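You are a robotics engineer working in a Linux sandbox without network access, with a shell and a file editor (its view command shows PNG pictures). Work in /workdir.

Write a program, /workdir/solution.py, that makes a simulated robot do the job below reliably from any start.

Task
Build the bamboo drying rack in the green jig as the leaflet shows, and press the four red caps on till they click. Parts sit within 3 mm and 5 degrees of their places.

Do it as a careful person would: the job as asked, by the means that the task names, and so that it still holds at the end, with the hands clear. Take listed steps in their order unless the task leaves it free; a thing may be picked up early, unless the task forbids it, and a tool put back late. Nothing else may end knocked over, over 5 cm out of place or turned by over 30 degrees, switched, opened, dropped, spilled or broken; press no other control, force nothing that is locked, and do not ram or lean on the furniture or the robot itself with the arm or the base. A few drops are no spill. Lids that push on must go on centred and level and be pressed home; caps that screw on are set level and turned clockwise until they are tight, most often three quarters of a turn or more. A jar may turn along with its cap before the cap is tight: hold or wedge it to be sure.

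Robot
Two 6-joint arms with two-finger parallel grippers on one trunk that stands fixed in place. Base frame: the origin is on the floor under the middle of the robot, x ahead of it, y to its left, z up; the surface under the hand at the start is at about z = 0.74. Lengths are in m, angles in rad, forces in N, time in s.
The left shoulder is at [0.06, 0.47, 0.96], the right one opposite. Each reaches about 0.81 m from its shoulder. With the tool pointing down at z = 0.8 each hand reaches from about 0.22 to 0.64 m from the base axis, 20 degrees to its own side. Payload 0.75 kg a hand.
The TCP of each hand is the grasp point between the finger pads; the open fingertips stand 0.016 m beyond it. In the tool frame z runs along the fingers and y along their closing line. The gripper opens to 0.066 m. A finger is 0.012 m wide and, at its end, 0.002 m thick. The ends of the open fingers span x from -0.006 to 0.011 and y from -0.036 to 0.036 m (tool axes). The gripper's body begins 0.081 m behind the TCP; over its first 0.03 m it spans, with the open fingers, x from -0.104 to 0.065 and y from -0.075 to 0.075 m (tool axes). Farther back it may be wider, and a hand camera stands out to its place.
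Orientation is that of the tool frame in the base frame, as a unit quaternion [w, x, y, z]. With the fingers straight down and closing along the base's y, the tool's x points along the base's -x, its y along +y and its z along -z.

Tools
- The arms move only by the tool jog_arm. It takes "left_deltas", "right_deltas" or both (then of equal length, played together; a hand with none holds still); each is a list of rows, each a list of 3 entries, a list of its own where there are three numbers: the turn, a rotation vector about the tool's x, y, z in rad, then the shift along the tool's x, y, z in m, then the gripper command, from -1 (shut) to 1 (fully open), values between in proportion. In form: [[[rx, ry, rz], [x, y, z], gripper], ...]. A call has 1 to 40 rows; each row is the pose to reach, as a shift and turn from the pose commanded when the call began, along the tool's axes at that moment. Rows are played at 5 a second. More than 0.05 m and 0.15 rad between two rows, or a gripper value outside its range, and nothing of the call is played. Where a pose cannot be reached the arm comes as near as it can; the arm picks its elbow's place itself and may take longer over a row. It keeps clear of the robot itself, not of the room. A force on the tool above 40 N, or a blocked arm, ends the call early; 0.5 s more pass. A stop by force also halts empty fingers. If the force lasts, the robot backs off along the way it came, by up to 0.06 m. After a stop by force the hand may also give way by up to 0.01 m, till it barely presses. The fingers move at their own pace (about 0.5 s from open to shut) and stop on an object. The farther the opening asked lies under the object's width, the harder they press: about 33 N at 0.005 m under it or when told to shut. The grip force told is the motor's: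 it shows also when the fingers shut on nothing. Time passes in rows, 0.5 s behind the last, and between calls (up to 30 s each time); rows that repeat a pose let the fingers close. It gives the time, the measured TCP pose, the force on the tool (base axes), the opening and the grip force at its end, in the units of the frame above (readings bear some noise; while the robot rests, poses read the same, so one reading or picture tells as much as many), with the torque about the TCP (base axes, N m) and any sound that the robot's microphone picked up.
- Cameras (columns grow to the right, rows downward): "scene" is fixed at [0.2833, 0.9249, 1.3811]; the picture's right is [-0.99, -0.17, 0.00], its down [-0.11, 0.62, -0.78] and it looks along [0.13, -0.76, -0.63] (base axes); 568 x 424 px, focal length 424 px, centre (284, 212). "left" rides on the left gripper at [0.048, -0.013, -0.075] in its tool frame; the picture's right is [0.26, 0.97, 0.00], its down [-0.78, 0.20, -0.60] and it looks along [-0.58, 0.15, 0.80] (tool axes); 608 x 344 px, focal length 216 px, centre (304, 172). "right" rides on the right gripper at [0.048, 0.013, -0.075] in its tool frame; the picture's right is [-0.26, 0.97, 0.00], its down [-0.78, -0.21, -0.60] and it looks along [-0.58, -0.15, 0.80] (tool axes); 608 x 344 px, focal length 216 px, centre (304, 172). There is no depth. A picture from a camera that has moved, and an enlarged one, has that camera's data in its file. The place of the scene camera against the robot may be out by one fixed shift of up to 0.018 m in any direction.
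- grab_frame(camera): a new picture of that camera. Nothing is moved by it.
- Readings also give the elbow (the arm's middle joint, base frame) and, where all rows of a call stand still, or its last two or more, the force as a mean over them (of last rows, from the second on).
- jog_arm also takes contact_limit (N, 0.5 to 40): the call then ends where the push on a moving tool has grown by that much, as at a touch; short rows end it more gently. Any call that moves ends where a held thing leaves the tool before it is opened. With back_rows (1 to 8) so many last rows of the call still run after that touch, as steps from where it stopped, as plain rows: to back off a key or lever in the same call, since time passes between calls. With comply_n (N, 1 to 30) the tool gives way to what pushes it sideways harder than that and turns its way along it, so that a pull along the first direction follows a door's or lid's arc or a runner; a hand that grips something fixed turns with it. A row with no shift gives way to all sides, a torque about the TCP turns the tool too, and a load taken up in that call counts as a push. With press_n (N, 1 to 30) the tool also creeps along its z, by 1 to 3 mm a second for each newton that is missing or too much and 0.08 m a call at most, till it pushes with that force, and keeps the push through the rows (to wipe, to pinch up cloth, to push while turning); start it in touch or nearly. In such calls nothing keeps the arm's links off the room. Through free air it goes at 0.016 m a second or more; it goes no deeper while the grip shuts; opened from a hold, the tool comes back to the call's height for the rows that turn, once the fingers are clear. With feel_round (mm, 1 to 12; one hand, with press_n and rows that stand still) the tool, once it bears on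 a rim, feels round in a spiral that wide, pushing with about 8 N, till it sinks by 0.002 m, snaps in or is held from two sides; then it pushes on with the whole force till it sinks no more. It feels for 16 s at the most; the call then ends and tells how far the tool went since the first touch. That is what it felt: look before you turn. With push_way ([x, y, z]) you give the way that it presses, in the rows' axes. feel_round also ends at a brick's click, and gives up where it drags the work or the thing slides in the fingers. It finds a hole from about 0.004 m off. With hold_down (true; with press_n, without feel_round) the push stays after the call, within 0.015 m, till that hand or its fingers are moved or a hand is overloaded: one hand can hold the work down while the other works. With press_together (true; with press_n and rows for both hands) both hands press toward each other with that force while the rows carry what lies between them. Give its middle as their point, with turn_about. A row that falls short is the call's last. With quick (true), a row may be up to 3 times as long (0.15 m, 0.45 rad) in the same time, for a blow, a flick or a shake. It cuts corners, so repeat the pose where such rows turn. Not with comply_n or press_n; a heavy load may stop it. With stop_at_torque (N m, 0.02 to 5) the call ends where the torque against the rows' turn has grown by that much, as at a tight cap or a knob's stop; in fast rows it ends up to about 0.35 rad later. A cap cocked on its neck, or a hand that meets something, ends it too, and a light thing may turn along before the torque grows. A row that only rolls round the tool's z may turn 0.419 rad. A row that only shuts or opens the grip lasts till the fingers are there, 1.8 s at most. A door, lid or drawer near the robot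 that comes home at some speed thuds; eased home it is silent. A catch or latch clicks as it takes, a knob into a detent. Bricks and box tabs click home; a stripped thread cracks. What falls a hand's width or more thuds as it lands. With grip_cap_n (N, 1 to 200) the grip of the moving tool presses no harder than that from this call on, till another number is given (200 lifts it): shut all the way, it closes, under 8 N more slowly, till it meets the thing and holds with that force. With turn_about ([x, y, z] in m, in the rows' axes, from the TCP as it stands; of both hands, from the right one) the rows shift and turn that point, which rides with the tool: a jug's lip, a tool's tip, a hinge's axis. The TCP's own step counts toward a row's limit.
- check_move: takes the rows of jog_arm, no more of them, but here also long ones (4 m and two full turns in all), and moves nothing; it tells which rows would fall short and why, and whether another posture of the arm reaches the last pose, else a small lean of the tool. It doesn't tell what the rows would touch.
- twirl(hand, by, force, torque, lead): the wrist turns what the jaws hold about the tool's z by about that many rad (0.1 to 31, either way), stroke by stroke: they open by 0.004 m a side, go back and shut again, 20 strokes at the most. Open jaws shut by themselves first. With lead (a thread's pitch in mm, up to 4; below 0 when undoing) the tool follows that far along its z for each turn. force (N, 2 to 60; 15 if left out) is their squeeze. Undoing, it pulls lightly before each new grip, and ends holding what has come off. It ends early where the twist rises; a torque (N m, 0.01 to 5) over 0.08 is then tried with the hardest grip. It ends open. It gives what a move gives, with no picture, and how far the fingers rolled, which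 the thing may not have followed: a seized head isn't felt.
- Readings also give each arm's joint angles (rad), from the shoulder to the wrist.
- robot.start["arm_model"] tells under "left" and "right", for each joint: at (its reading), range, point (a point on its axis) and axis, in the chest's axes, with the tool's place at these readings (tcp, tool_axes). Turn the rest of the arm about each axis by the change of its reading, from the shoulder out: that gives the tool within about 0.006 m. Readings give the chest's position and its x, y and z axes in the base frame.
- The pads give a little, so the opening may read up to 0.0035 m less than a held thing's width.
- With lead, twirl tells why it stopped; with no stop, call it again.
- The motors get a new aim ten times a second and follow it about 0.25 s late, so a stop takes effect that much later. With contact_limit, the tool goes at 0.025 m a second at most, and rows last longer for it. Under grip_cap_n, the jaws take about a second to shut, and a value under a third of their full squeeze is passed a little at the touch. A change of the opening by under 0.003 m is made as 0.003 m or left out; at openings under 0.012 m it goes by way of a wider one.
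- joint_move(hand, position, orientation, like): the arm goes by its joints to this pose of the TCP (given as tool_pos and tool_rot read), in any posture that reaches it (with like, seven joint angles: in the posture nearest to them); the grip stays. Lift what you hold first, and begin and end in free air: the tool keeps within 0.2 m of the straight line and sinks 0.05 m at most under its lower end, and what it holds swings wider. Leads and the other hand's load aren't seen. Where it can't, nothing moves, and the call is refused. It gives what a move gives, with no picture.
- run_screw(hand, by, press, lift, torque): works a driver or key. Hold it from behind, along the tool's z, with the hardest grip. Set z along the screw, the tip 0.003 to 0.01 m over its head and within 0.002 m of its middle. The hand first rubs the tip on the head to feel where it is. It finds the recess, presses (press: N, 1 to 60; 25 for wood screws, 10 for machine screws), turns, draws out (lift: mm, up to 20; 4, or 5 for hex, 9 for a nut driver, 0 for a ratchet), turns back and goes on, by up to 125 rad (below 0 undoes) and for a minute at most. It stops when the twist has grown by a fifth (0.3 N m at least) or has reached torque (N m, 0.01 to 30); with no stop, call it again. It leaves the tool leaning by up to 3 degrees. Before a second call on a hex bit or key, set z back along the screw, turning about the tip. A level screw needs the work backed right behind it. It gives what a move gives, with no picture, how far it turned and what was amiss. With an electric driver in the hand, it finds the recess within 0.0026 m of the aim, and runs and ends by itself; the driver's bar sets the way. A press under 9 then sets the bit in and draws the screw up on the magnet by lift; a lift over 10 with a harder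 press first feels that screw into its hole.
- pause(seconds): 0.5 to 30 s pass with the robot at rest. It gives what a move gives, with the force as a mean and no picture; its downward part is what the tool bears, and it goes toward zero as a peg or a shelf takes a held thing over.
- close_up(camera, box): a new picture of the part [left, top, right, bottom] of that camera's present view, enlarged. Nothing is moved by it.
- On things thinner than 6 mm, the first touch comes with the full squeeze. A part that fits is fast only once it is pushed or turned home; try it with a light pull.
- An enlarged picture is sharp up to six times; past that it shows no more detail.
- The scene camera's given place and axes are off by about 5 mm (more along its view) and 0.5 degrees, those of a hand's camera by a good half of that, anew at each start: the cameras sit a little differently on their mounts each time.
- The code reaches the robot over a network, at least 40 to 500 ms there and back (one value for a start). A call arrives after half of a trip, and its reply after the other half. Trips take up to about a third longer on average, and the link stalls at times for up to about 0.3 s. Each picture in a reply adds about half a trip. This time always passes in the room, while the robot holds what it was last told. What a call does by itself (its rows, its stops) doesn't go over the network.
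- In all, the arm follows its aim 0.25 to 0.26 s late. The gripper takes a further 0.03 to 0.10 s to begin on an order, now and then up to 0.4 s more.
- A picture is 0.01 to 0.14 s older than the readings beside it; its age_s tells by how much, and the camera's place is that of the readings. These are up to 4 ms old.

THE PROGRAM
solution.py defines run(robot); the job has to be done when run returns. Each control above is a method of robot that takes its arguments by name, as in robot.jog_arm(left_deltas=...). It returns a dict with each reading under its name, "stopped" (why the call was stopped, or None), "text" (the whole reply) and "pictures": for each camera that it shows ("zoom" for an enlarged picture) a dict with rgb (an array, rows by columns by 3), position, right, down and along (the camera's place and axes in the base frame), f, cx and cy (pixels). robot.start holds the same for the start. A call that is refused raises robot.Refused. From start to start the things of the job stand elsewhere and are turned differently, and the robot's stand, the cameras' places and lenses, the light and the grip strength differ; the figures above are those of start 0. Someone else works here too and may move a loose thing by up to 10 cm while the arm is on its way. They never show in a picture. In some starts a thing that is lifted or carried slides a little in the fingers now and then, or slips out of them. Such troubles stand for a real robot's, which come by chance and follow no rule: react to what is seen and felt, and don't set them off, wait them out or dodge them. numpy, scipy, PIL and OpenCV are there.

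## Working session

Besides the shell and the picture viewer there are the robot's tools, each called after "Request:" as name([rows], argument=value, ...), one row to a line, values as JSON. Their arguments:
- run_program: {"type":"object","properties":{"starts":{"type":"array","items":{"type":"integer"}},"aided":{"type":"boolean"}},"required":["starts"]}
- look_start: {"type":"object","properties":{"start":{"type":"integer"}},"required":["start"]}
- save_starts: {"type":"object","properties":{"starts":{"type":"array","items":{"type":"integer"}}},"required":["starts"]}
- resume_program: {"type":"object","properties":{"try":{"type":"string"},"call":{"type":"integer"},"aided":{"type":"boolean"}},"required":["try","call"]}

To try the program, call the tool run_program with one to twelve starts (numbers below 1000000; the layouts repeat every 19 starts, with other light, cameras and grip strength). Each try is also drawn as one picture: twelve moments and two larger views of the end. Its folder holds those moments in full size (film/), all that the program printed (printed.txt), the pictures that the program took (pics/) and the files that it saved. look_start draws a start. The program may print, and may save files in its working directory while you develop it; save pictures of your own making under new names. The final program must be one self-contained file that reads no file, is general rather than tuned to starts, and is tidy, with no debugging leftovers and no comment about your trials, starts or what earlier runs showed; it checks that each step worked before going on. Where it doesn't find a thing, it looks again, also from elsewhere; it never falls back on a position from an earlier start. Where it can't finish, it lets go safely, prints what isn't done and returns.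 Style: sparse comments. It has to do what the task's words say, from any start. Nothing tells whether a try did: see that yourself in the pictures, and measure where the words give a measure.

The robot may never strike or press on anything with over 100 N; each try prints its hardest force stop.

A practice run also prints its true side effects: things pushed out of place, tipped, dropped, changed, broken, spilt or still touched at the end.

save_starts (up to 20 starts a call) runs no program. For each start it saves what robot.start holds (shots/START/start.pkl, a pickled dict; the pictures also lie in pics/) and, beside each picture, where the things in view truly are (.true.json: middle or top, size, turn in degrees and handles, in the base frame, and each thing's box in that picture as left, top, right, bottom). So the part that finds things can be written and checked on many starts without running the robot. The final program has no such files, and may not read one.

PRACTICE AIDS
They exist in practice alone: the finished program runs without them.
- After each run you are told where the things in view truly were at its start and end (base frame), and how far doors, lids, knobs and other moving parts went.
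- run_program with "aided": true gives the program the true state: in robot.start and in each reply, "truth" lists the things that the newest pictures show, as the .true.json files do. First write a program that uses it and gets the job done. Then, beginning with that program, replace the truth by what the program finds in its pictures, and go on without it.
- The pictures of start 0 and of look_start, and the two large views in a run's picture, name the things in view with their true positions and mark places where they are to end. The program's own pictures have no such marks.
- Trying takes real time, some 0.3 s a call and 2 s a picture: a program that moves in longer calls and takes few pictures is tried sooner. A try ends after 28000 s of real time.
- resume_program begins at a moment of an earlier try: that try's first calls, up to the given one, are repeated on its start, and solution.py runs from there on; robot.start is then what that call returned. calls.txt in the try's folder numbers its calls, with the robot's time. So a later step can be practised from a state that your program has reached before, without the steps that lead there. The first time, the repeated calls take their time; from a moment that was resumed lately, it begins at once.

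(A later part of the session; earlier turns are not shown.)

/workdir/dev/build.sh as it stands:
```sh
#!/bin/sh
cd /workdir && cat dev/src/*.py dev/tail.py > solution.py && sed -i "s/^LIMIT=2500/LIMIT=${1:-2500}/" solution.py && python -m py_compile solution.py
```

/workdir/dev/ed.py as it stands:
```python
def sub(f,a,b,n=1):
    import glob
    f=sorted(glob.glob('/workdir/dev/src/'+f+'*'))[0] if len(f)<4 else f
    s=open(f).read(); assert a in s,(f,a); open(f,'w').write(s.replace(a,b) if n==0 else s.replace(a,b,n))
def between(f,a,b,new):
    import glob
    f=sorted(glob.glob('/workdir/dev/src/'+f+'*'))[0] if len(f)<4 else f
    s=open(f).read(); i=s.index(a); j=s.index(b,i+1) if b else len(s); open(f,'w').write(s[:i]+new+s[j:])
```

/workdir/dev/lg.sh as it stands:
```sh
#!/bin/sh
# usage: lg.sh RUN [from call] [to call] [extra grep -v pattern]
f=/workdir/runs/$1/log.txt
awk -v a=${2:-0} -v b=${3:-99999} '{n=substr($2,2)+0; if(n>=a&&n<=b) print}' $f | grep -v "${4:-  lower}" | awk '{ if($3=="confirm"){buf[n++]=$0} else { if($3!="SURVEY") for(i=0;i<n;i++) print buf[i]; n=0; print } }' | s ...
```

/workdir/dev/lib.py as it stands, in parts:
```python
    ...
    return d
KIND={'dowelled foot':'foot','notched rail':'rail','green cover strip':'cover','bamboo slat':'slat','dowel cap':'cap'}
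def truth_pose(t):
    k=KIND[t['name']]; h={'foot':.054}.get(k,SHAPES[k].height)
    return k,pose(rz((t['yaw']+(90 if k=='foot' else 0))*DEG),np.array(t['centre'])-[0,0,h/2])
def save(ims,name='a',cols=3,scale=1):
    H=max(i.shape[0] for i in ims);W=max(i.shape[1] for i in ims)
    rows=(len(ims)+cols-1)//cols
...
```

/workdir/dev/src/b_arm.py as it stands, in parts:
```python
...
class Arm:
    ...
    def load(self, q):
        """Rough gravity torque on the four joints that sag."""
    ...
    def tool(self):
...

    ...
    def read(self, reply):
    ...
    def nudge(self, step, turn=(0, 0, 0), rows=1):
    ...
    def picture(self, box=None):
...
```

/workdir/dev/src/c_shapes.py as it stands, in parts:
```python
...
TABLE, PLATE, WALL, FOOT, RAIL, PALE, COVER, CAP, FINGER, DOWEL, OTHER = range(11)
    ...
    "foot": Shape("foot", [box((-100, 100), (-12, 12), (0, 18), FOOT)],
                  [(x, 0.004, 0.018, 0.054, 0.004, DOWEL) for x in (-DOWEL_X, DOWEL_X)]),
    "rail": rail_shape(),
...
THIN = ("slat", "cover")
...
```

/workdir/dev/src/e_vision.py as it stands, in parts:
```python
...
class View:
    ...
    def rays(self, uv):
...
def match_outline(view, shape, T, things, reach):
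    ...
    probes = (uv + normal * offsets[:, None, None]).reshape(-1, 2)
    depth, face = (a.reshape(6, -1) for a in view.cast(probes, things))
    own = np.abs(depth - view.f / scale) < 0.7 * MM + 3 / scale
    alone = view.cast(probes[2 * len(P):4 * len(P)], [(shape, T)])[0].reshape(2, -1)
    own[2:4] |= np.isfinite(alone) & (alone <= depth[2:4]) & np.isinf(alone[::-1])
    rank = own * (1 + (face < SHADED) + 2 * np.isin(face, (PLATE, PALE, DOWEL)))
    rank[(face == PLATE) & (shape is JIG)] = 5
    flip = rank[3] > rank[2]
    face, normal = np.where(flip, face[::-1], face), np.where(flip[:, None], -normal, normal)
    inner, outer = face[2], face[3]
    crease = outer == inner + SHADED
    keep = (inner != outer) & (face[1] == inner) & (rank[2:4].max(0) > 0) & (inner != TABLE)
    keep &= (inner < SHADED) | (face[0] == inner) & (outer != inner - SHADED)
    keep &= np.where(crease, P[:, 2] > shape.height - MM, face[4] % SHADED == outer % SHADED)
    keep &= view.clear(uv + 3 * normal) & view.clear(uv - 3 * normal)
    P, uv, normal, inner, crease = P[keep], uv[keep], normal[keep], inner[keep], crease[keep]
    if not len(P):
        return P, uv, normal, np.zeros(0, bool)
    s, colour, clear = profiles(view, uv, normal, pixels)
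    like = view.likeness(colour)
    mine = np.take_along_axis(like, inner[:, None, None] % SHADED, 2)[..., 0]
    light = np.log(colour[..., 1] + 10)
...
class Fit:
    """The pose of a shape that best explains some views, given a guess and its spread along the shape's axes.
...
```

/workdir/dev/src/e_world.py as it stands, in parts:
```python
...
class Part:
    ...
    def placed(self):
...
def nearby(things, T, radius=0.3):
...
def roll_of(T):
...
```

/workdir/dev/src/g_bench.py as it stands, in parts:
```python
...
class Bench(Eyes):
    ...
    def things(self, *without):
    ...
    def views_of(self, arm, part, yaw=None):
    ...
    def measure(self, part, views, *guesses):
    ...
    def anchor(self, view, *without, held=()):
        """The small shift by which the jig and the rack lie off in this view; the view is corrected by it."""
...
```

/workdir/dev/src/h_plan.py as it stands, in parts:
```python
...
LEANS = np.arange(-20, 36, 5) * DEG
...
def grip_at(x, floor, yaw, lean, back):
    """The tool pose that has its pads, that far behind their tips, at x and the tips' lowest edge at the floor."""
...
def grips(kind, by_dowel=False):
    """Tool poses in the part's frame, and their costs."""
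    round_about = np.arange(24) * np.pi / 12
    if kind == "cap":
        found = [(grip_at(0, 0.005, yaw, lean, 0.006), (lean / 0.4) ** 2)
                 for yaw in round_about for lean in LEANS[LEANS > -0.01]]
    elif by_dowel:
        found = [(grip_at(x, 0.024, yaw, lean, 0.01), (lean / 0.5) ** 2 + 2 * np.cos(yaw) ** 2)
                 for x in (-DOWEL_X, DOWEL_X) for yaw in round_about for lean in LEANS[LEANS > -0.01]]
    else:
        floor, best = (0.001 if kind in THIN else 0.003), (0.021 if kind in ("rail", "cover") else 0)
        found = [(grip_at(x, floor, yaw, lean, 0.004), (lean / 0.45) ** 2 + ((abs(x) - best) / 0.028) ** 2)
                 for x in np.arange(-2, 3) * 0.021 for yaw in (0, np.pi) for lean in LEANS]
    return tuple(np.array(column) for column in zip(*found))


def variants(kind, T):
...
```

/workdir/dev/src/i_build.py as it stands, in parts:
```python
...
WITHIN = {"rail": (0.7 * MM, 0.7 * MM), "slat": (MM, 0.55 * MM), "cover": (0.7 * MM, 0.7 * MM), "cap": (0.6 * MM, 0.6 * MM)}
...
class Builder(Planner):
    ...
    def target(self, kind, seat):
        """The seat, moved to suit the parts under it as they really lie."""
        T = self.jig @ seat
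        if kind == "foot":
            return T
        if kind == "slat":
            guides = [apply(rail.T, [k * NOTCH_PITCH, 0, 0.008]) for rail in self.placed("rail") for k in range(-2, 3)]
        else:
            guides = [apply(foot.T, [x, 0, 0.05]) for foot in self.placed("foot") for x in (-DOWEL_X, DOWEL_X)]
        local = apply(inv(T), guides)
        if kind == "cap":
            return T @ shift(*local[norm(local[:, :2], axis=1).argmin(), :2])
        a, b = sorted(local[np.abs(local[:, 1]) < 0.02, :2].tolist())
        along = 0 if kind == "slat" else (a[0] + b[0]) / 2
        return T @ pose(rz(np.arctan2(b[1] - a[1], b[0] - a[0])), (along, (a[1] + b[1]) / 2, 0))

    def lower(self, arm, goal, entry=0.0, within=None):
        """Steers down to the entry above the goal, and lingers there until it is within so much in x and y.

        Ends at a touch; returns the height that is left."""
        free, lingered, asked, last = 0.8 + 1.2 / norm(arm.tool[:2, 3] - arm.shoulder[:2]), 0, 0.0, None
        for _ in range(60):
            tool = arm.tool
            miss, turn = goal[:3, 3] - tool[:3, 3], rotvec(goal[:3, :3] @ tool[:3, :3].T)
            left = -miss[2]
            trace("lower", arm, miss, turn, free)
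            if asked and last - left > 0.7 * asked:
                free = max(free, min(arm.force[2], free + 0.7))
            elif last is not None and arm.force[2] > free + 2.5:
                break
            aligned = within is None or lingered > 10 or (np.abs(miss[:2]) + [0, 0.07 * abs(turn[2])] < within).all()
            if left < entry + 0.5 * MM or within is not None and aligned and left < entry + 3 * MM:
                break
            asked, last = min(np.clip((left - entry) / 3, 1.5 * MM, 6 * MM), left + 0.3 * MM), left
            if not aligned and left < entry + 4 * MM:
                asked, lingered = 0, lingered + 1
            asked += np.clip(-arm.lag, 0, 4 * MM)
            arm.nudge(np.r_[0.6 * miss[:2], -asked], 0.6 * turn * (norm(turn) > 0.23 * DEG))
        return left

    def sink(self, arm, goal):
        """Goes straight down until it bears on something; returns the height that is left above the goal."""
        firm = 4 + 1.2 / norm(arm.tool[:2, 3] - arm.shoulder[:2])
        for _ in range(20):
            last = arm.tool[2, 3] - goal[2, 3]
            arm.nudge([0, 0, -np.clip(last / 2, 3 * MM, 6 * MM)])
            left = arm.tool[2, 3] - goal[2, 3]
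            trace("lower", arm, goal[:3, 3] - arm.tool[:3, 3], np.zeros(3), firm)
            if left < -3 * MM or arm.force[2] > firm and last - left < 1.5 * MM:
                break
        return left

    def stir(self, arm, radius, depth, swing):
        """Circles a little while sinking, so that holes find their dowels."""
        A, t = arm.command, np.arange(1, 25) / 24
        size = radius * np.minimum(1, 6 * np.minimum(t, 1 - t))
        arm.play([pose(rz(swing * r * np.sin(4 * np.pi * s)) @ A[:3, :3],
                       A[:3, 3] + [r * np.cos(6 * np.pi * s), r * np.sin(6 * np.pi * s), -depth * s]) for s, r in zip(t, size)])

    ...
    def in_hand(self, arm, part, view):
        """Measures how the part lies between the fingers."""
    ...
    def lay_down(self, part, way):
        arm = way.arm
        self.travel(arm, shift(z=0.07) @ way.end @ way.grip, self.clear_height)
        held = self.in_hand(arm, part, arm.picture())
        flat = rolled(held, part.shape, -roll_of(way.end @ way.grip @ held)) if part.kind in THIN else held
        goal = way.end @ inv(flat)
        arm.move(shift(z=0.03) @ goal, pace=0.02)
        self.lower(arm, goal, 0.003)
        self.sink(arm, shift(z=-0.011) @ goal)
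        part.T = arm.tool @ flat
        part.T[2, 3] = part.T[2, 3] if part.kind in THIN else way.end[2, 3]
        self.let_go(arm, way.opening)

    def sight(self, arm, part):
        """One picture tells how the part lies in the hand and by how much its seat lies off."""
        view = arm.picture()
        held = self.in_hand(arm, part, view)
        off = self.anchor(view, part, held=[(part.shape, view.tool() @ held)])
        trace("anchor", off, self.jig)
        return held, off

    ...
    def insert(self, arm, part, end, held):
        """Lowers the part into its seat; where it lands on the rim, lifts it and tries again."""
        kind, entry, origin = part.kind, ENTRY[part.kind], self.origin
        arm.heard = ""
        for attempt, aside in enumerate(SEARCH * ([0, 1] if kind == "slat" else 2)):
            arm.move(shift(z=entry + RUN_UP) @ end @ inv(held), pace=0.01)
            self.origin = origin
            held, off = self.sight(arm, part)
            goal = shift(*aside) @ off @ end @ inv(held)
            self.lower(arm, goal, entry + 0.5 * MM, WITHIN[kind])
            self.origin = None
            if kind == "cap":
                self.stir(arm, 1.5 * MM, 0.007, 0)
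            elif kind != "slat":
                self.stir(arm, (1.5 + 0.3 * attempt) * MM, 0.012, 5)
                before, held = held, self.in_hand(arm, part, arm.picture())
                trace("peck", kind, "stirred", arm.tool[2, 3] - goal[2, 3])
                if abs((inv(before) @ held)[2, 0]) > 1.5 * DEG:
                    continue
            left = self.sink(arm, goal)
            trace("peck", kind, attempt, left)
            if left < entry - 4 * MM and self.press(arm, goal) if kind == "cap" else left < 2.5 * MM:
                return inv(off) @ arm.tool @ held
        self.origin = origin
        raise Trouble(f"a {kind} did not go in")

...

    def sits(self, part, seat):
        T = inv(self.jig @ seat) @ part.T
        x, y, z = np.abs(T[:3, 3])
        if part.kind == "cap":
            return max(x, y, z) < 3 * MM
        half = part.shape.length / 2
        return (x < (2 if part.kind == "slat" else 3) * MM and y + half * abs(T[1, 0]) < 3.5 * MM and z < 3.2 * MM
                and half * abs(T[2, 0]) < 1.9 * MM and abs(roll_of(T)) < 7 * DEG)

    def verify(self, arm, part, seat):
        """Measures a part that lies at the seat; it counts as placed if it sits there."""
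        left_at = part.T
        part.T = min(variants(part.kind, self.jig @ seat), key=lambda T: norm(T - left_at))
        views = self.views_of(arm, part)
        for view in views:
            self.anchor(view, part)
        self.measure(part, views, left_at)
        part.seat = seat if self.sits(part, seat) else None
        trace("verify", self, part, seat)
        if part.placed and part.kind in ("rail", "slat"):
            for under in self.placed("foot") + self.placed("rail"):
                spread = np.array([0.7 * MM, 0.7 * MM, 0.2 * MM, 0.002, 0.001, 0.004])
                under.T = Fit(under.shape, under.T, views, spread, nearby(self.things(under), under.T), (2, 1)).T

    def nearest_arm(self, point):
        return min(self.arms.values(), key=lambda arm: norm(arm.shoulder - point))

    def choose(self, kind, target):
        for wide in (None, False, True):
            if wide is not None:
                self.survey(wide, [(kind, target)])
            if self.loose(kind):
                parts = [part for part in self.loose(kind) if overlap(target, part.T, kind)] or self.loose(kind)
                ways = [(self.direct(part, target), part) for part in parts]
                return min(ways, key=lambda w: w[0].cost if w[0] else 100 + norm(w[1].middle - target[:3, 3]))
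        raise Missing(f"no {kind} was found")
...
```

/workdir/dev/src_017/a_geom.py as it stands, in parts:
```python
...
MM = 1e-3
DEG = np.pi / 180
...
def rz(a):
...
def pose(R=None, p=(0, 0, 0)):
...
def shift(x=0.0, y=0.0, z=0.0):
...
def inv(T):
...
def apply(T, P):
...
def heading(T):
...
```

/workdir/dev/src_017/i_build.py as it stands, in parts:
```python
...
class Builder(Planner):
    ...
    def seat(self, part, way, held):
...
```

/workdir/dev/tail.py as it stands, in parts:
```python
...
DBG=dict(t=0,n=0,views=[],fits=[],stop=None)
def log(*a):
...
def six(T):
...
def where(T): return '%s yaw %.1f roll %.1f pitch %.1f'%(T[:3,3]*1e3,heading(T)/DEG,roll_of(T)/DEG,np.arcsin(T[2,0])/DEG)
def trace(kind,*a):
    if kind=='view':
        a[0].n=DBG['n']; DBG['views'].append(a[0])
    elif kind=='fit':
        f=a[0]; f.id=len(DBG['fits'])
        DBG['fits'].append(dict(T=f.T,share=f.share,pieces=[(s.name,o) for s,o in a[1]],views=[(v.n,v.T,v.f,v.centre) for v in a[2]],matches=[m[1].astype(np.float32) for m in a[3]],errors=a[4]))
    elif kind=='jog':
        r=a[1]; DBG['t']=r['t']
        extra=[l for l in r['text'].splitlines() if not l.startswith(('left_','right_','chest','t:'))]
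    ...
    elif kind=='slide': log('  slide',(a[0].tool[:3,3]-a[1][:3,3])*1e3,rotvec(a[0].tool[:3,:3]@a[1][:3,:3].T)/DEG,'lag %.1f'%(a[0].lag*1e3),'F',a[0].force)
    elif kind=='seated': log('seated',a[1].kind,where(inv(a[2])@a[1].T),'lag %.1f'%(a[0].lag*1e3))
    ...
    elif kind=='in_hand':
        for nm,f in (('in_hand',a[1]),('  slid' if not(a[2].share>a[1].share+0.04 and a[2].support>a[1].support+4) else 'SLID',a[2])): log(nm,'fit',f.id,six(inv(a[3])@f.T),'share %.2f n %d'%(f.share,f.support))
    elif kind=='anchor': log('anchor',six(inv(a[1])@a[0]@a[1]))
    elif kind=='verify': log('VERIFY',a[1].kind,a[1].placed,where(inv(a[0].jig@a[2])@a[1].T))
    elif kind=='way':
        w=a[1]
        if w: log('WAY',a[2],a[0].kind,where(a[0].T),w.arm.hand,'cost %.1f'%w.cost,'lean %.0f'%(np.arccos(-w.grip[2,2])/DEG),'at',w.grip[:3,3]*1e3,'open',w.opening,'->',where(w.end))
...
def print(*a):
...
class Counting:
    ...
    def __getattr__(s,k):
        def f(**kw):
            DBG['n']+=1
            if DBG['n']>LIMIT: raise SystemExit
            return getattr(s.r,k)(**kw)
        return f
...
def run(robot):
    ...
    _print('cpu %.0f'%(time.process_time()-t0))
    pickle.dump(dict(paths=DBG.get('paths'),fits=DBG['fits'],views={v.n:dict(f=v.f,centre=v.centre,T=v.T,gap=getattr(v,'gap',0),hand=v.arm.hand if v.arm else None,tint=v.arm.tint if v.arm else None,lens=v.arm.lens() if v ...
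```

View /workdir/pics/a.png

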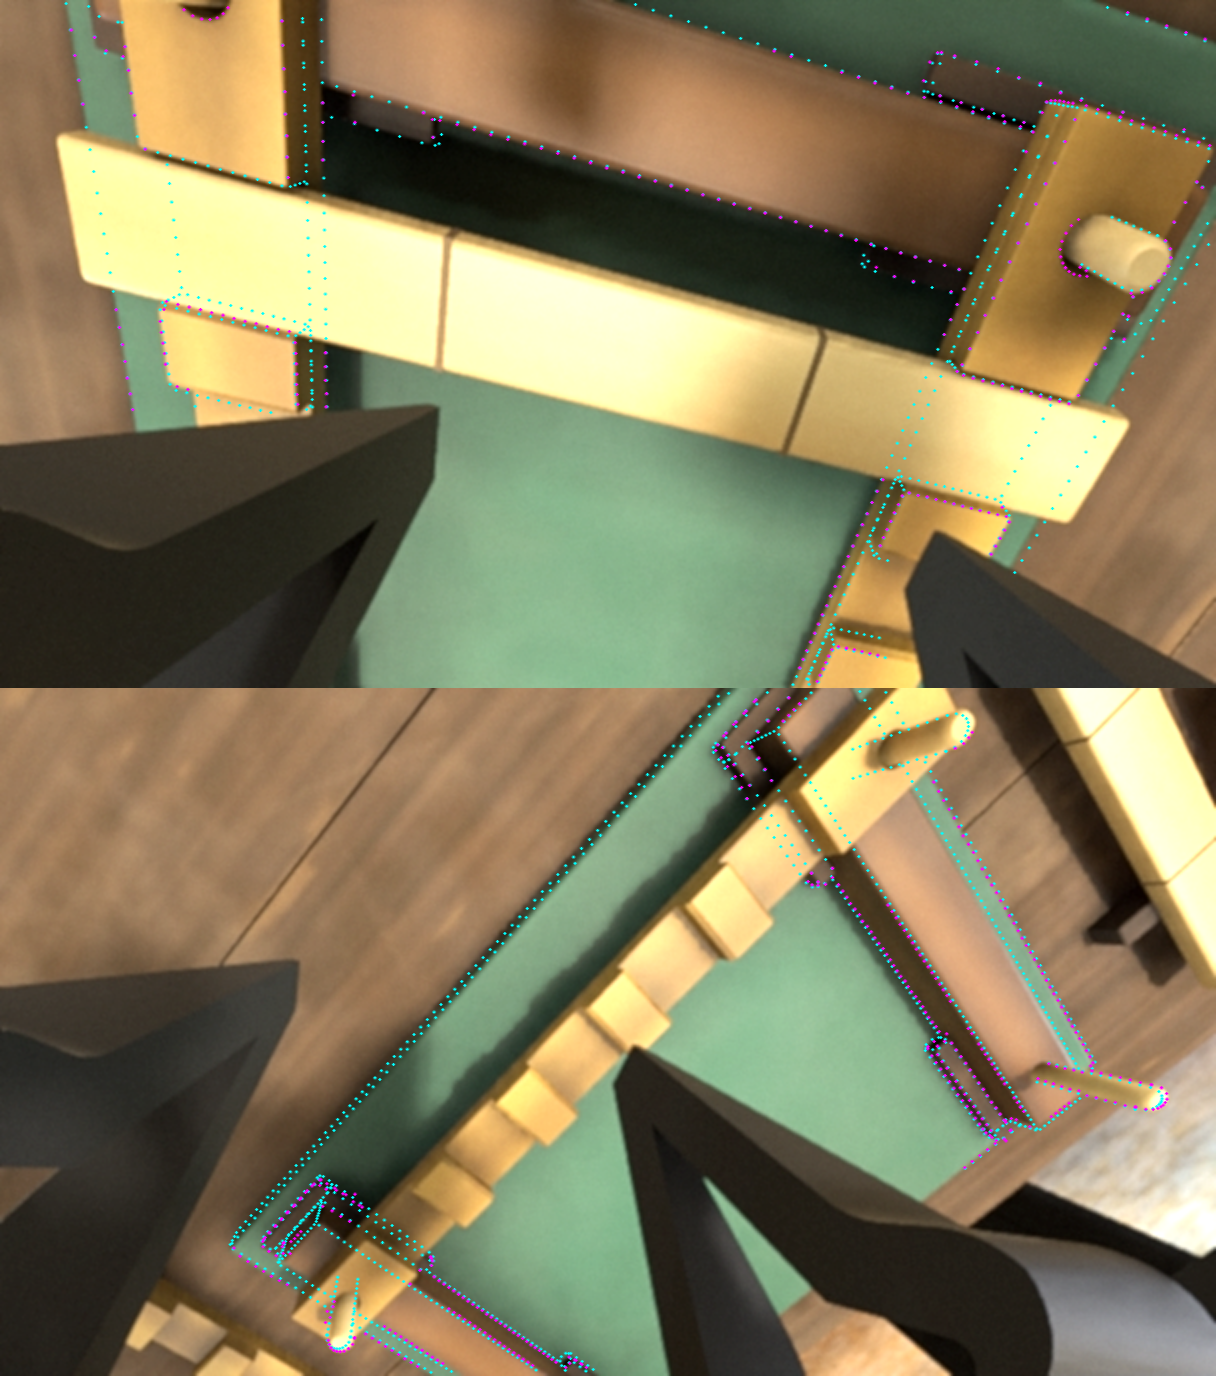

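```bash
cd /workdir && ls shots/1/pics | head -5; python - <<'E'
import json,glob
t=json.load(open(sorted(glob.glob('/workdir/shots/1/pics/*scene*.true.json'))[0]))
t=t if isinstance(t,list) else t.get('things',t)
print(t[0]); print([x['name'] for x in t])
E
cat > /tmp/e.py <<'E'
exec(open('dev/ed.py').read())
sub('c_','0.018, 0.054, 0.004, DOWEL','0.018, 0.054, 0.003, DOWEL')
sub('e_v','''    face, normal = np.where(flip, face[::-1], face), np.where(flip[:, None], -normal, normal)
''','''    level = apply(inv(T), view.T[:3, 3] + view.rays(probes) * np.minimum(depth, 9).reshape(-1, 1))[:, 2].reshape(6, -1)
    face, level = np.where(flip, face[::-1], face), np.where(flip, level[::-1], level)
    normal = np.where(flip[:, None], -normal, normal)
''')
sub('e_v','np.where(crease, P[:, 2] > shape.height - MM,','np.where(crease, level[3] < P[:, 2],')
between('h_','''        floor, best =''','''    return tuple(''','''        floor, best = (0.001 if kind in THIN else 0.003), (0.021 if kind in ("rail", "cover") else 0)
        found = [(grip_at(x, floor, yaw, lean, 0.004), (lean / 0.45) ** 2 + ((abs(x) - best) / 0.028) ** 2
                  + 1.5 * (kind == "cover" and x * np.cos(yaw) >= 0))
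                 for x in np.arange(-2, 3) * 0.021 for yaw in (0, np.pi) for lean in LEANS]
''')
sub('i_','''        trace("anchor", off, self.jig)''','''        trace("anchor", off, self.jig, part, view.tool() @ held)''')
sub('dev/tail.py','''    elif kind=='anchor': log('anchor',six(inv(a[1])@a[0]@a[1]))
    elif kind=='verify': log('VERIFY',a[1].kind,a[1].placed,where(inv(a[0].jig@a[2])@a[1].T))''','''    elif kind=='anchor':
        log('anchor',six(inv(a[1])@a[0]@a[1])); compare('sight',a[2],inv(a[0]@a[1])@a[3])
    elif kind=='verify':
        log('VERIFY',a[1].kind,a[1].placed,where(inv(a[0].jig@a[2])@a[1].T)); compare('verify',a[1],inv(a[0].jig)@a[1].T)''')
sub('dev/tail.py','''def trace(kind,*a):''','''KIND={'dowelled foot':'foot','notched rail':'rail','green cover strip':'cover','bamboo slat':'slat','dowel cap':'cap'}
def compare(what,part,T):
    if not DBG.get('truth'): return
    c=apply(T,[0,0,{'foot':.027}.get(part.kind,part.shape.height/2)])
    DBG.setdefault('cmp',[]).append((DBG['n'],what,part.kind,c,heading(T),[(t['centre'],t['yaw']) for t in DBG['truth'] if KIND.get(t['name'])==part.kind]))
def trace(kind,*a):''')
sub('dev/tail.py','''            return getattr(s.r,k)(**kw)''','''            r=getattr(s.r,k)(**kw)
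            if r.get('truth'):
                DBG['truth']=r['truth']; DBG.setdefault('truths',{})[DBG['n']]=[(t['name'],t['centre'],t['yaw']) for t in r['truth']]
            return r''')
sub('dev/tail.py',"dict(paths=DBG.get('paths'),","dict(cmp=DBG.get('cmp'),truths=DBG.get('truths'),paths=DBG.get('paths'),")
E
python /tmp/e.py && dev/build.sh
```

```text
000_left.json
000_left.png
000_left.true.json
000_right.json
000_right.png
{'name': 'dowelled foot', 'centre': [0.644, 0.194, 0.767], 'size': [0.024, 0.2, 0.054], 'yaw': -27.0, 'tilt': 0, 'foot_top_z': [0.74, 0.794], 'box': [176, 148, 256, 176]}
['dowelled foot', 'notched rail', 'green cover strip', 'dowelled foot', 'notched rail', 'green cover strip', 'bamboo slat', 'bamboo slat', 'bamboo slat', 'bamboo slat', 'bamboo slat', 'dowel cap', 'dowel cap', 'dowel cap', 'dowel cap', 'red cracker pack']
```

Request:
run_program(starts=[1,3], aided=true)

```text
start 1: the program ran to its end; ended at 1509 s after 1005 calls; force stops 0; side effects: none; picture: runs/019_start1/film.png
truly, at the start (base frame, m): dowelled foot middle [0.644, 0.194, 0.767], turned -27.0 degrees; notched rail middle [0.428, 0.322, 0.748], turned -1.0 degrees; green cover strip middle [0.435, 0.437, 0.756], turned 0.0 degrees; dowelled foot middle [0.591, -0.06, 0.767], turned -33.0 degrees; notched rail middle [0.498, 0.378, 0.748], turned 3.0 degrees; green cover strip middle [0.537, 0.509, 0.755], turned -8.0 degrees; bamboo slat middle [0.392, -0.093, 0.756], turned 4.0 degrees; bamboo slat middle [0.405, -0.143, 0.756], turned 1.0 degrees; bamboo slat middle [0.366, -0.195, 0.756], turned -2.0 degrees; bamboo slat middle [0.401, -0.249, 0.756], turned 7.0 degrees; bamboo slat middle [0.405, -0.308, 0.756], turned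 -1.0 degrees; dowel cap middle [0.527, -0.181, 0.749], turned 7.0 degrees; dowel cap middle [0.583, -0.253, 0.749], turned -42.0 degrees; dowel cap middle [0.55, -0.296, 0.749], turned -140.0 degrees; dowel cap middle [0.643, -0.18, 0.749], turned -42.0 degrees; red cracker pack middle [0.36, -0.425, 0.75], turned -2.0 degrees
truly, at the end (base frame, m): dowelled foot middle [0.41, 0.237, 0.779], turned -90.0 degrees; notched rail middle [0.335, 0.115, 0.778], turned -90.0 degrees; green cover strip middle [0.485, 0.115, 0.79], turned -90.0 degrees; dowelled foot middle [0.41, -0.007, 0.779], turned -90.0 degrees; notched rail middle [0.485, 0.116, 0.778], turned -90.0 degrees; green cover strip middle [0.335, 0.115, 0.79], turned -90.0 degrees; bamboo slat middle [0.408, 0.199, 0.782], turned 0.0 degrees; bamboo slat middle [0.409, 0.158, 0.782], turned 0.0 degrees; bamboo slat middle [0.409, 0.115, 0.782], turned 0.0 degrees; bamboo slat middle [0.407, 0.074, 0.782], turned 0.0 degrees; bamboo slat middle [0.41, 0.031, 0.782], turned 0.0 degrees; dowel cap middle [0.485, 0.237, 0.803], turned 52.0 degrees; dowel cap middle [0.335, -0.006, 0.803], turned 34.0 degrees; dowel cap middle [0.485, -0.007, 0.803], turned -80.0 degrees; dowel cap middle [0.335, 0.237, 0.803], turned -13.0 degrees; yellow cracker pack middle [0.36, -0.515, 0.75], turned 2.0 degrees
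cpu 59

start 3: the program ran to its end; ended at 83 s after 53 calls; force stops 0; side effects: none; picture: runs/019_start3/film.png
truly, at the start (base frame, m): dowelled foot middle [0.596, 0.17, 0.767], turned 180.0 degrees; notched rail middle [0.474, 0.316, 0.748], turned -7.0 degrees; green cover strip middle [0.436, 0.432, 0.756], turned 4.0 degrees; dowelled foot middle [0.61, -0.051, 0.767], turned 34.0 degrees; notched rail middle [0.405, 0.377, 0.748], turned 1.0 degrees; green cover strip middle [0.404, 0.532, 0.744], turned 0.0 degrees; bamboo slat middle [0.397, -0.097, 0.756], turned 2.0 degrees; bamboo slat middle [0.405, -0.146, 0.756], turned 0.0 degrees; bamboo slat middle [0.429, -0.201, 0.756], turned -5.0 degrees; bamboo slat middle [0.392, -0.266, 0.756], turned -1.0 degrees; bamboo slat middle [0.405, -0.308, 0.756], turned 0.0 degrees; dowel cap middle [0.533, -0.328, 0.749], turned -180.0 degrees; dowel cap middle [0.327, -0.367, 0.749], turned -70.0 degrees; dowel cap middle [0.571, -0.195, 0.749], turned 135.0 degrees; dowel cap middle [0.427, -0.351, 0.749], turned 98.0 degrees; red cracker pack middle [0.36, -0.425, 0.75], turned -2.0 degrees
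truly, at the end (base frame, m): dowelled foot middle [0.596, 0.17, 0.767], turned 180.0 degrees; notched rail middle [0.474, 0.316, 0.748], turned -7.0 degrees; green cover strip middle [0.436, 0.432, 0.756], turned 4.0 degrees; dowelled foot middle [0.61, -0.051, 0.767], turned 34.0 degrees; notched rail middle [0.405, 0.377, 0.748], turned 1.0 degrees; green cover strip middle [0.404, 0.532, 0.744], turned 0.0 degrees; bamboo slat middle [0.397, -0.097, 0.756], turned 2.0 degrees; bamboo slat middle [0.405, -0.146, 0.756], turned 0.0 degrees; bamboo slat middle [0.429, -0.201, 0.756], turned -5.0 degrees; bamboo slat middle [0.392, -0.266, 0.756], turned -1.0 degrees; bamboo slat middle [0.405, -0.308, 0.756], turned 0.0 degrees; dowel cap middle [0.327, -0.367, 0.749], turned -70.0 degrees; yellow cracker pack middle [0.36, -0.515, 0.75], turned 2.0 degrees; red cracker pack middle [0.36, -0.425, 0.75], turned -2.0 degrees; noodle cracker box right front ear middle [0.324, -0.666, 0.741], turned to -0.0 degrees (shut 90.0, open 0.0); noodle cracker box inner wall middle [0.45, -0.613, 0.741], turned to -0.0 degrees (shut 90.0, open 0.0)
truly, parts that move: noodle cracker box inner wall turns from 90 (shut) to 0 (open) degrees: -0 at the start, -0 to -0 on the way, -0 at the end; noodle cracker box front wall turns from 90 (shut) to 0 (open) degrees: -0 at the start, -0 to -0 on the way, -0 at the end; noodle cracker box right front ear turns from 90 (shut) to 0 (open) degrees: -0 at the start, -0 to -0 on the way, -0 at the end
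   builder.calibrate()
    ~~~~~~~~~~~~~~~~~^^
  File "solution.py", line 1061, in calibrate
    self.park(arm)
    ~~~~~~~~~^^^^^
  File "solution.py", line 922, in park
    self.travel(arm, pose(DOWN, spot), self.table + 0.16)
    ~~~~~~~~~~~^^^^^^^^^^^^^^^^^^^^^^^^^^^^^^^^^^^^^^^^^^
  File "solution.py", line 932, in travel
    arm.move(*goals, goal, pace=pace)
    ~~~~~~~~^^^^^^^^^^^^^^^^^^^^^^^^^
  File "solution.py", line 280, in move
    self.play(path + path[-1:])
    ~~~~~~~~~^^^^^^^^^^^^^^^^^^
  File "solution.py", line 231, in play
    reply = self.robot.jog_arm(**{self.hand + "_deltas": rows}, **options)
  File "solution.py", line 1821, in f
    DBG['truth']=r['truth']; DBG.setdefault('truths',{})[DBG['n']]=[(t['name'],t['centre'],t['yaw']) for t in r['truth']]
                                                                                           ~^^^^^^^
KeyError: 'yaw'

cpu 9
```

```bash
cd /workdir && sed -i "s/(t\['name'\],t\['centre'\],t\['yaw'\])/(t['name'],t['centre'],t.get('yaw'),t.get('tilt'))/" dev/tail.py && cat > dev/cmp.py <<'E'
import pickle,sys,numpy as np
np.set_printoptions(precision=1,suppress=True,linewidth=200,sign='+')
d=pickle.load(open('/workdir/runs/%s/dbg.pkl'%sys.argv[1],'rb'))
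J=np.array([float(sys.argv[2]),float(sys.argv[3]),.752])
for n,what,k,c,h,ts in d['cmp']:
    if not ts: continue
    t=min(ts,key=lambda t:np.linalg.norm(t[0]-J-c))
    print('#%d'%n,what,k,d['views'][n]['hand'][0],'est',c*1e3,'err',(c-(t[0]-J))*1e3)
if len(sys.argv)>4:
    last={}
    for n,ts in d['truths'].items():
        for name,c,*_ in ts:
            if name=='bamboo slat' and abs(c[2]-.782)<.0015:
                k=round((c[1]-J[1])/.042); v=(round((c[0]-J[0])*1e3),round((c[1]-J[1])*1e3-42*k))
                if last.get(k)!=v: print('#%d'%n,k,v,end='; '); last[k]=v
E
python dev/cmp.py 019_start1 .41 .115 s;  dev/lg.sh 019_start1 0 2500 "  lower\|pregrasp" | grep "PECK\|PRINT\|SLID" | cut -c1-150 | tr '\n' ';'
```

```text
#98 sight foot r est [  +3.4 -128.   +45.7] err [+1.4 -0.  -0.3]
#116 verify foot r est [  -0.6 -122.5  +26.8] err [+0.4 -0.5 -0.2]
#178 sight foot l est [  +2.1 +120.2  +62.7] err [+0.1 -0.8 -1.3]
#196 verify foot l est [  -0.7 +121.9  +28.8] err [+0.3 -0.1 +1.8]
#218 sight rail l est [+75.1  -3.3 +83.9] err [+0.1 +0.7 -1.1]
#240 verify rail l est [+76.7  -1.7 +26.4] err [-0.3 -0.7 +0.4]
#263 sight rail l est [-73.6  -4.5 +84.6] err [-0.6 -0.5 +0.6]
#275 sight rail l est [-75.9  -0.3 +77.5] err [+0.1 -0.3 +0.5]
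#300 verify rail l est [-73.4  -1.7 +26.4] err [-0.4 -0.7 +0.4]
#357 sight slat l est [ +1.7 +78.4 +60.5] err [-0.3 -0.6 +0.5]
#377 verify slat l est [ +2.2 +81.6 +29.8] err [+0.2 -0.4 -0.2]
#381 verify slat l est [ +2.2 +82.1 +29.9] err [+0.2 +0.1 -0.1]
#403 sight slat l est [ +1.7 +77.7 +60. ] err [+0.7 -0.3 +2. ]
#419 verify slat l est [ -0.1 +83.2 +30.4] err [+0.9 -0.8 +0.4]
#473 sight slat l est [ +1.5 +35.9 +60.6] err [+0.5 -1.1 +0.6]
#490 verify slat l est [ +1.1 +41.5 +30.1] err [+1.1 -0.5 +0.1]
#544 sight slat l est [ +0.7  -5.2 +60.7] err [+0.7 -1.2 +0.7]
#561 verify slat l est [ +0.   -0.6 +30. ] err [+0.  -0.6 +0. ]
#616 sight slat r est [ +1.5 -43.1 +62.3] err [+1.5 -0.1 +1.3]
#635 verify slat r est [ -1.9 -42.2 +30.1] err [+0.1 -1.2 +0.1]
#656 sight slat r est [ -0.1 -85.  +59.8] err [-0.1 -1.  +0.8]
#673 verify slat r est [ +0.8 -85.  +30. ] err [-0.2 -1.  -0. ]
#695 sight cover l est [+78.1  -4.3 +81.3] err [+1.1 -0.3 +0.3]
#713 verify cover l est [+76.6  -2.2 +38.7] err [+0.6 -1.2 +0.7]
#732 sight cover l est [-71.3  -4.7 +81.7] err [+0.7 -0.7 +0.7]
#750 verify cover l est [-73.8  -1.7 +38.9] err [+1.2 -0.7 +0.9]
#814 sight cap l est [ +79.2 +119.1  +84.5] err [+3.2 -0.9 -0.5]
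#833 verify cap l est [ +76.  +121.3  +51.7] err [+2.  -0.7 +0.7]
#892 sight cap l est [ -71.1 +117.2  +84.7] err [+0.9 -0.8 -0.3]
#915 verify cap l est [ -74.8 +120.6  +52.7] err [+0.2 -0.4 +1.7]
#938 sight cap r est [ +76.  -121.9  +86.6] err [+1.  -0.9 +0.6]
#960 verify cap r est [ +76.  -122.6  +52. ] err [+1.  -0.6 +1. ]
#982 sight cap r est [ -72.2 -119.9  +85.7] err [+0.8 +0.1 -0.3]
#1004 verify cap r est [ -74.  -122.2  +51.1] err [+1.  -1.2 +0.1]
#369 2 (2, -2); #411 2 (-1, 0); #482 1 (0, 0); #484 1 (1, 0); #485 1 (0, 0); #520 1 (1, 0); #553 0 (-1, 0); #554 2 (0, 0); #554 0 (0, 0); #625 2 (0, -1); #625 0 (0, -1); #626 -1 (-3, -1); #627 -1 (-3, 0); #628 2 (0, 0); #628 0 (0, 0); #628 -1 (-2, 1); #665 -2 (1, 0); #701 2 (-1, 0); #701 1 (0, 0); #701 0 (-1, 0); #701 -1 (-3, 1); #701 -2 (0, 0); #709 1 (0, 1); #742 2 (-1, -1); #742 1 (0, 0); #742 0 (-1, -1); #742 -1 (-3, 0); #745 1 (-1, 0); #822 2 (-2, -1); #826 2 (-2, 0); #826 1 (-1, 1); #826 0 (-1, 0); #826 -1 (-3, 1); #902 2 (-1, -1); #902 1 (0, 1); #902 -1 (-3, 0); #903 0 (-1, -1); #904 1 (0, 0); #905 1 (0, 1); #905 0 (-1, 0); #906 2 (-1, 0); #906 -1 (-3, 1); #907 1 (-1, 1); #908 2 (-2, 0); #952 2 (-2, -1); #952 1 (-1, 0); #952 0 (-2, -1); #952 -1 (-4, 0); #953 2 (-2, 0); #953 1 (-1, 1); #953 0 (-1, 0); #953 -1 (-3, 1); #98 SLID fit 74 [1.1 -0. -1.5] mm [-0.1 -0.8 -0.4] deg share 0.66 n 75;#139 SLID fit 86 [0.2 -5.2 -5.3] mm [-6.1 -1.6 1.1] deg share 0.73 n 182;#226 PECK rail stirred left 24.6;#233 PECK rail 0 left -0.7;#273 SLID fit 124 [-0.6 -0.3 -2.3] mm [-0.1 -5.8 0.1] deg share 0.83 n 118;#273 PECK rail stirred left 28.4;#286 PECK rail stirred left 24.9;#293 PECK rail 1 left 0.5;#370 PECK slat 0 left 0.6;#412 PECK slat 0 left 2.0;#483 PECK slat 0 left 0.5;#554 PECK slat 0 left 0.7;#628 PECK slat 0 left 0.3;#666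 PECK slat 0 left 0.2;#702 PECK cover stirred left 9.4;#706 PECK cover 0 left 0.6;#739 PECK cover stirred left 10.3;#743 PECK cover 0 left 0.9;#825 PECK cap 0 left 0.9;#904 PECK cap 0 left 0.4;#951 PECK cap 0 left 1.1;#996 PECK cap 0 left 0.9;
```

```bash
cd /workdir && cat > /tmp/e.py <<'E'
exec(open('dev/ed.py').read())
sub('i_','''        along = 0 if kind == "slat" else (a[0] + b[0]) / 2
        return T @ pose(rz(np.arctan2(b[1] - a[1], b[0] - a[0])), (along, (a[1] + b[1]) / 2, 0))''','''        return T @ pose(rz(np.arctan2(b[1] - a[1], b[0] - a[0])), np.r_[np.mean([a, b], axis=0), 0])''')
sub('i_','''            elif last is not None and arm.force[2] > free + 2.5:''','''            elif arm.force[2] > free + (6 if last is None else 2.5):''')
between('i_','    def sink(self','    def stir(','''    def sink(self, arm, goal):
        """Goes straight down until it bears on something; returns the height that is left above the goal."""
        firm, last = 4 + 1.2 / norm(arm.tool[:2, 3] - arm.shoulder[:2]), np.inf
        for _ in range(20):
            left = arm.tool[2, 3] - goal[2, 3]
            trace("lower", arm, goal[:3, 3] - arm.tool[:3, 3], np.zeros(3), firm)
            if left < 0 or arm.force[2] > firm + 6 * (last - left > 1.5 * MM):
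                break
            arm.nudge([0, 0, -np.clip(left / 2, 3 * MM, 6 * MM)])
            last = left
        return left

''')
sub('i_','self.sink(arm, shift(z=-0.011) @ goal)','self.sink(arm, shift(z=-0.014) @ goal)')
between('i_','''            self.lower(arm, goal, entry + 0.5 * MM, WITHIN[kind])''','''            trace("peck", kind, attempt, left)''','''            left = self.lower(arm, goal, entry + 0.5 * MM, WITHIN[kind])
            self.origin = None
            if kind == "slat":
                arm.nudge([0, 0, entry - left - 1.5 * MM])
            elif kind == "cap":
                self.stir(arm, 1.5 * MM, 0.007, 0)
            else:
                self.stir(arm, (1.5 + 0.3 * attempt) * MM, 0.012, 5)
                before, held = held, self.in_hand(arm, part, arm.picture())
                trace("peck", kind, "stirred", arm.tool[2, 3] - goal[2, 3])
                if abs((inv(before) @ held)[2, 0]) > 1.5 * DEG:
                    continue
            goal = shift(*-aside * (kind != "slat")) @ goal
            left = self.lower(arm, goal, 1 * MM)
            if left > 2 * MM:
                left = self.sink(arm, goal)
''')
sub('i_','left < 2.5 * MM:\n                return','left < 3 * MM:\n                return')
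between('i_','    def sits(self','    def nearest_arm','''    def sits(self, part, seat):
        T = inv(self.jig @ seat) @ part.T
        x, y, z = np.abs(T[:3, 3])
        if part.kind == "cap":
            return max(x, y, z) < 3 * MM
        half = part.shape.length / 2
        return (x < 3.5 * MM and y + half * abs(T[1, 0]) < 3.5 * MM and z < 3.2 * MM
                and half * abs(T[2, 0]) < 1.9 * MM and abs(roll_of(T)) < 7 * DEG)

    def refine(self, part, guess, views):
        """Fits a part that is known to lie flat in its seat."""
        spread = np.array([(3 if part.kind == "slat" else 0.7) * MM, 0.7 * MM, 0.2 * MM, 0.002, 0.001, 0.004])
        others = nearby(self.things(part), guess)
        part.T = Fit(part.shape, guess, views, spread, others, (2, 1), part.T, 0.2 * MM).T

    def verify(self, arm, part, seat):
        """Measures a part that lies at the seat; it counts as placed if it sits there."""
        left_at = part.T
        part.T = target = min(variants(part.kind, self.target(part.kind, seat)), key=lambda T: norm(T - left_at))
        views = self.views_of(arm, part)
        for view in views:
            self.anchor(view, part)
        self.measure(part, views, left_at)
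        trace("verify", self, part, seat)
        if not self.sits(part, seat):
            return
        self.refine(part, target, views)
        if part.kind != "slat" or abs((inv(target) @ part.T)[0, 3]) < 1.4 * MM:
            part.seat = seat
        if part.kind in ("rail", "slat"):
            for under in self.placed("foot") + self.placed("rail"):
                self.refine(under, under.T, views)
        trace("verify", self, part, seat)

''')
E
python /tmp/e.py && dev/build.sh
```

```text
(no output)
```

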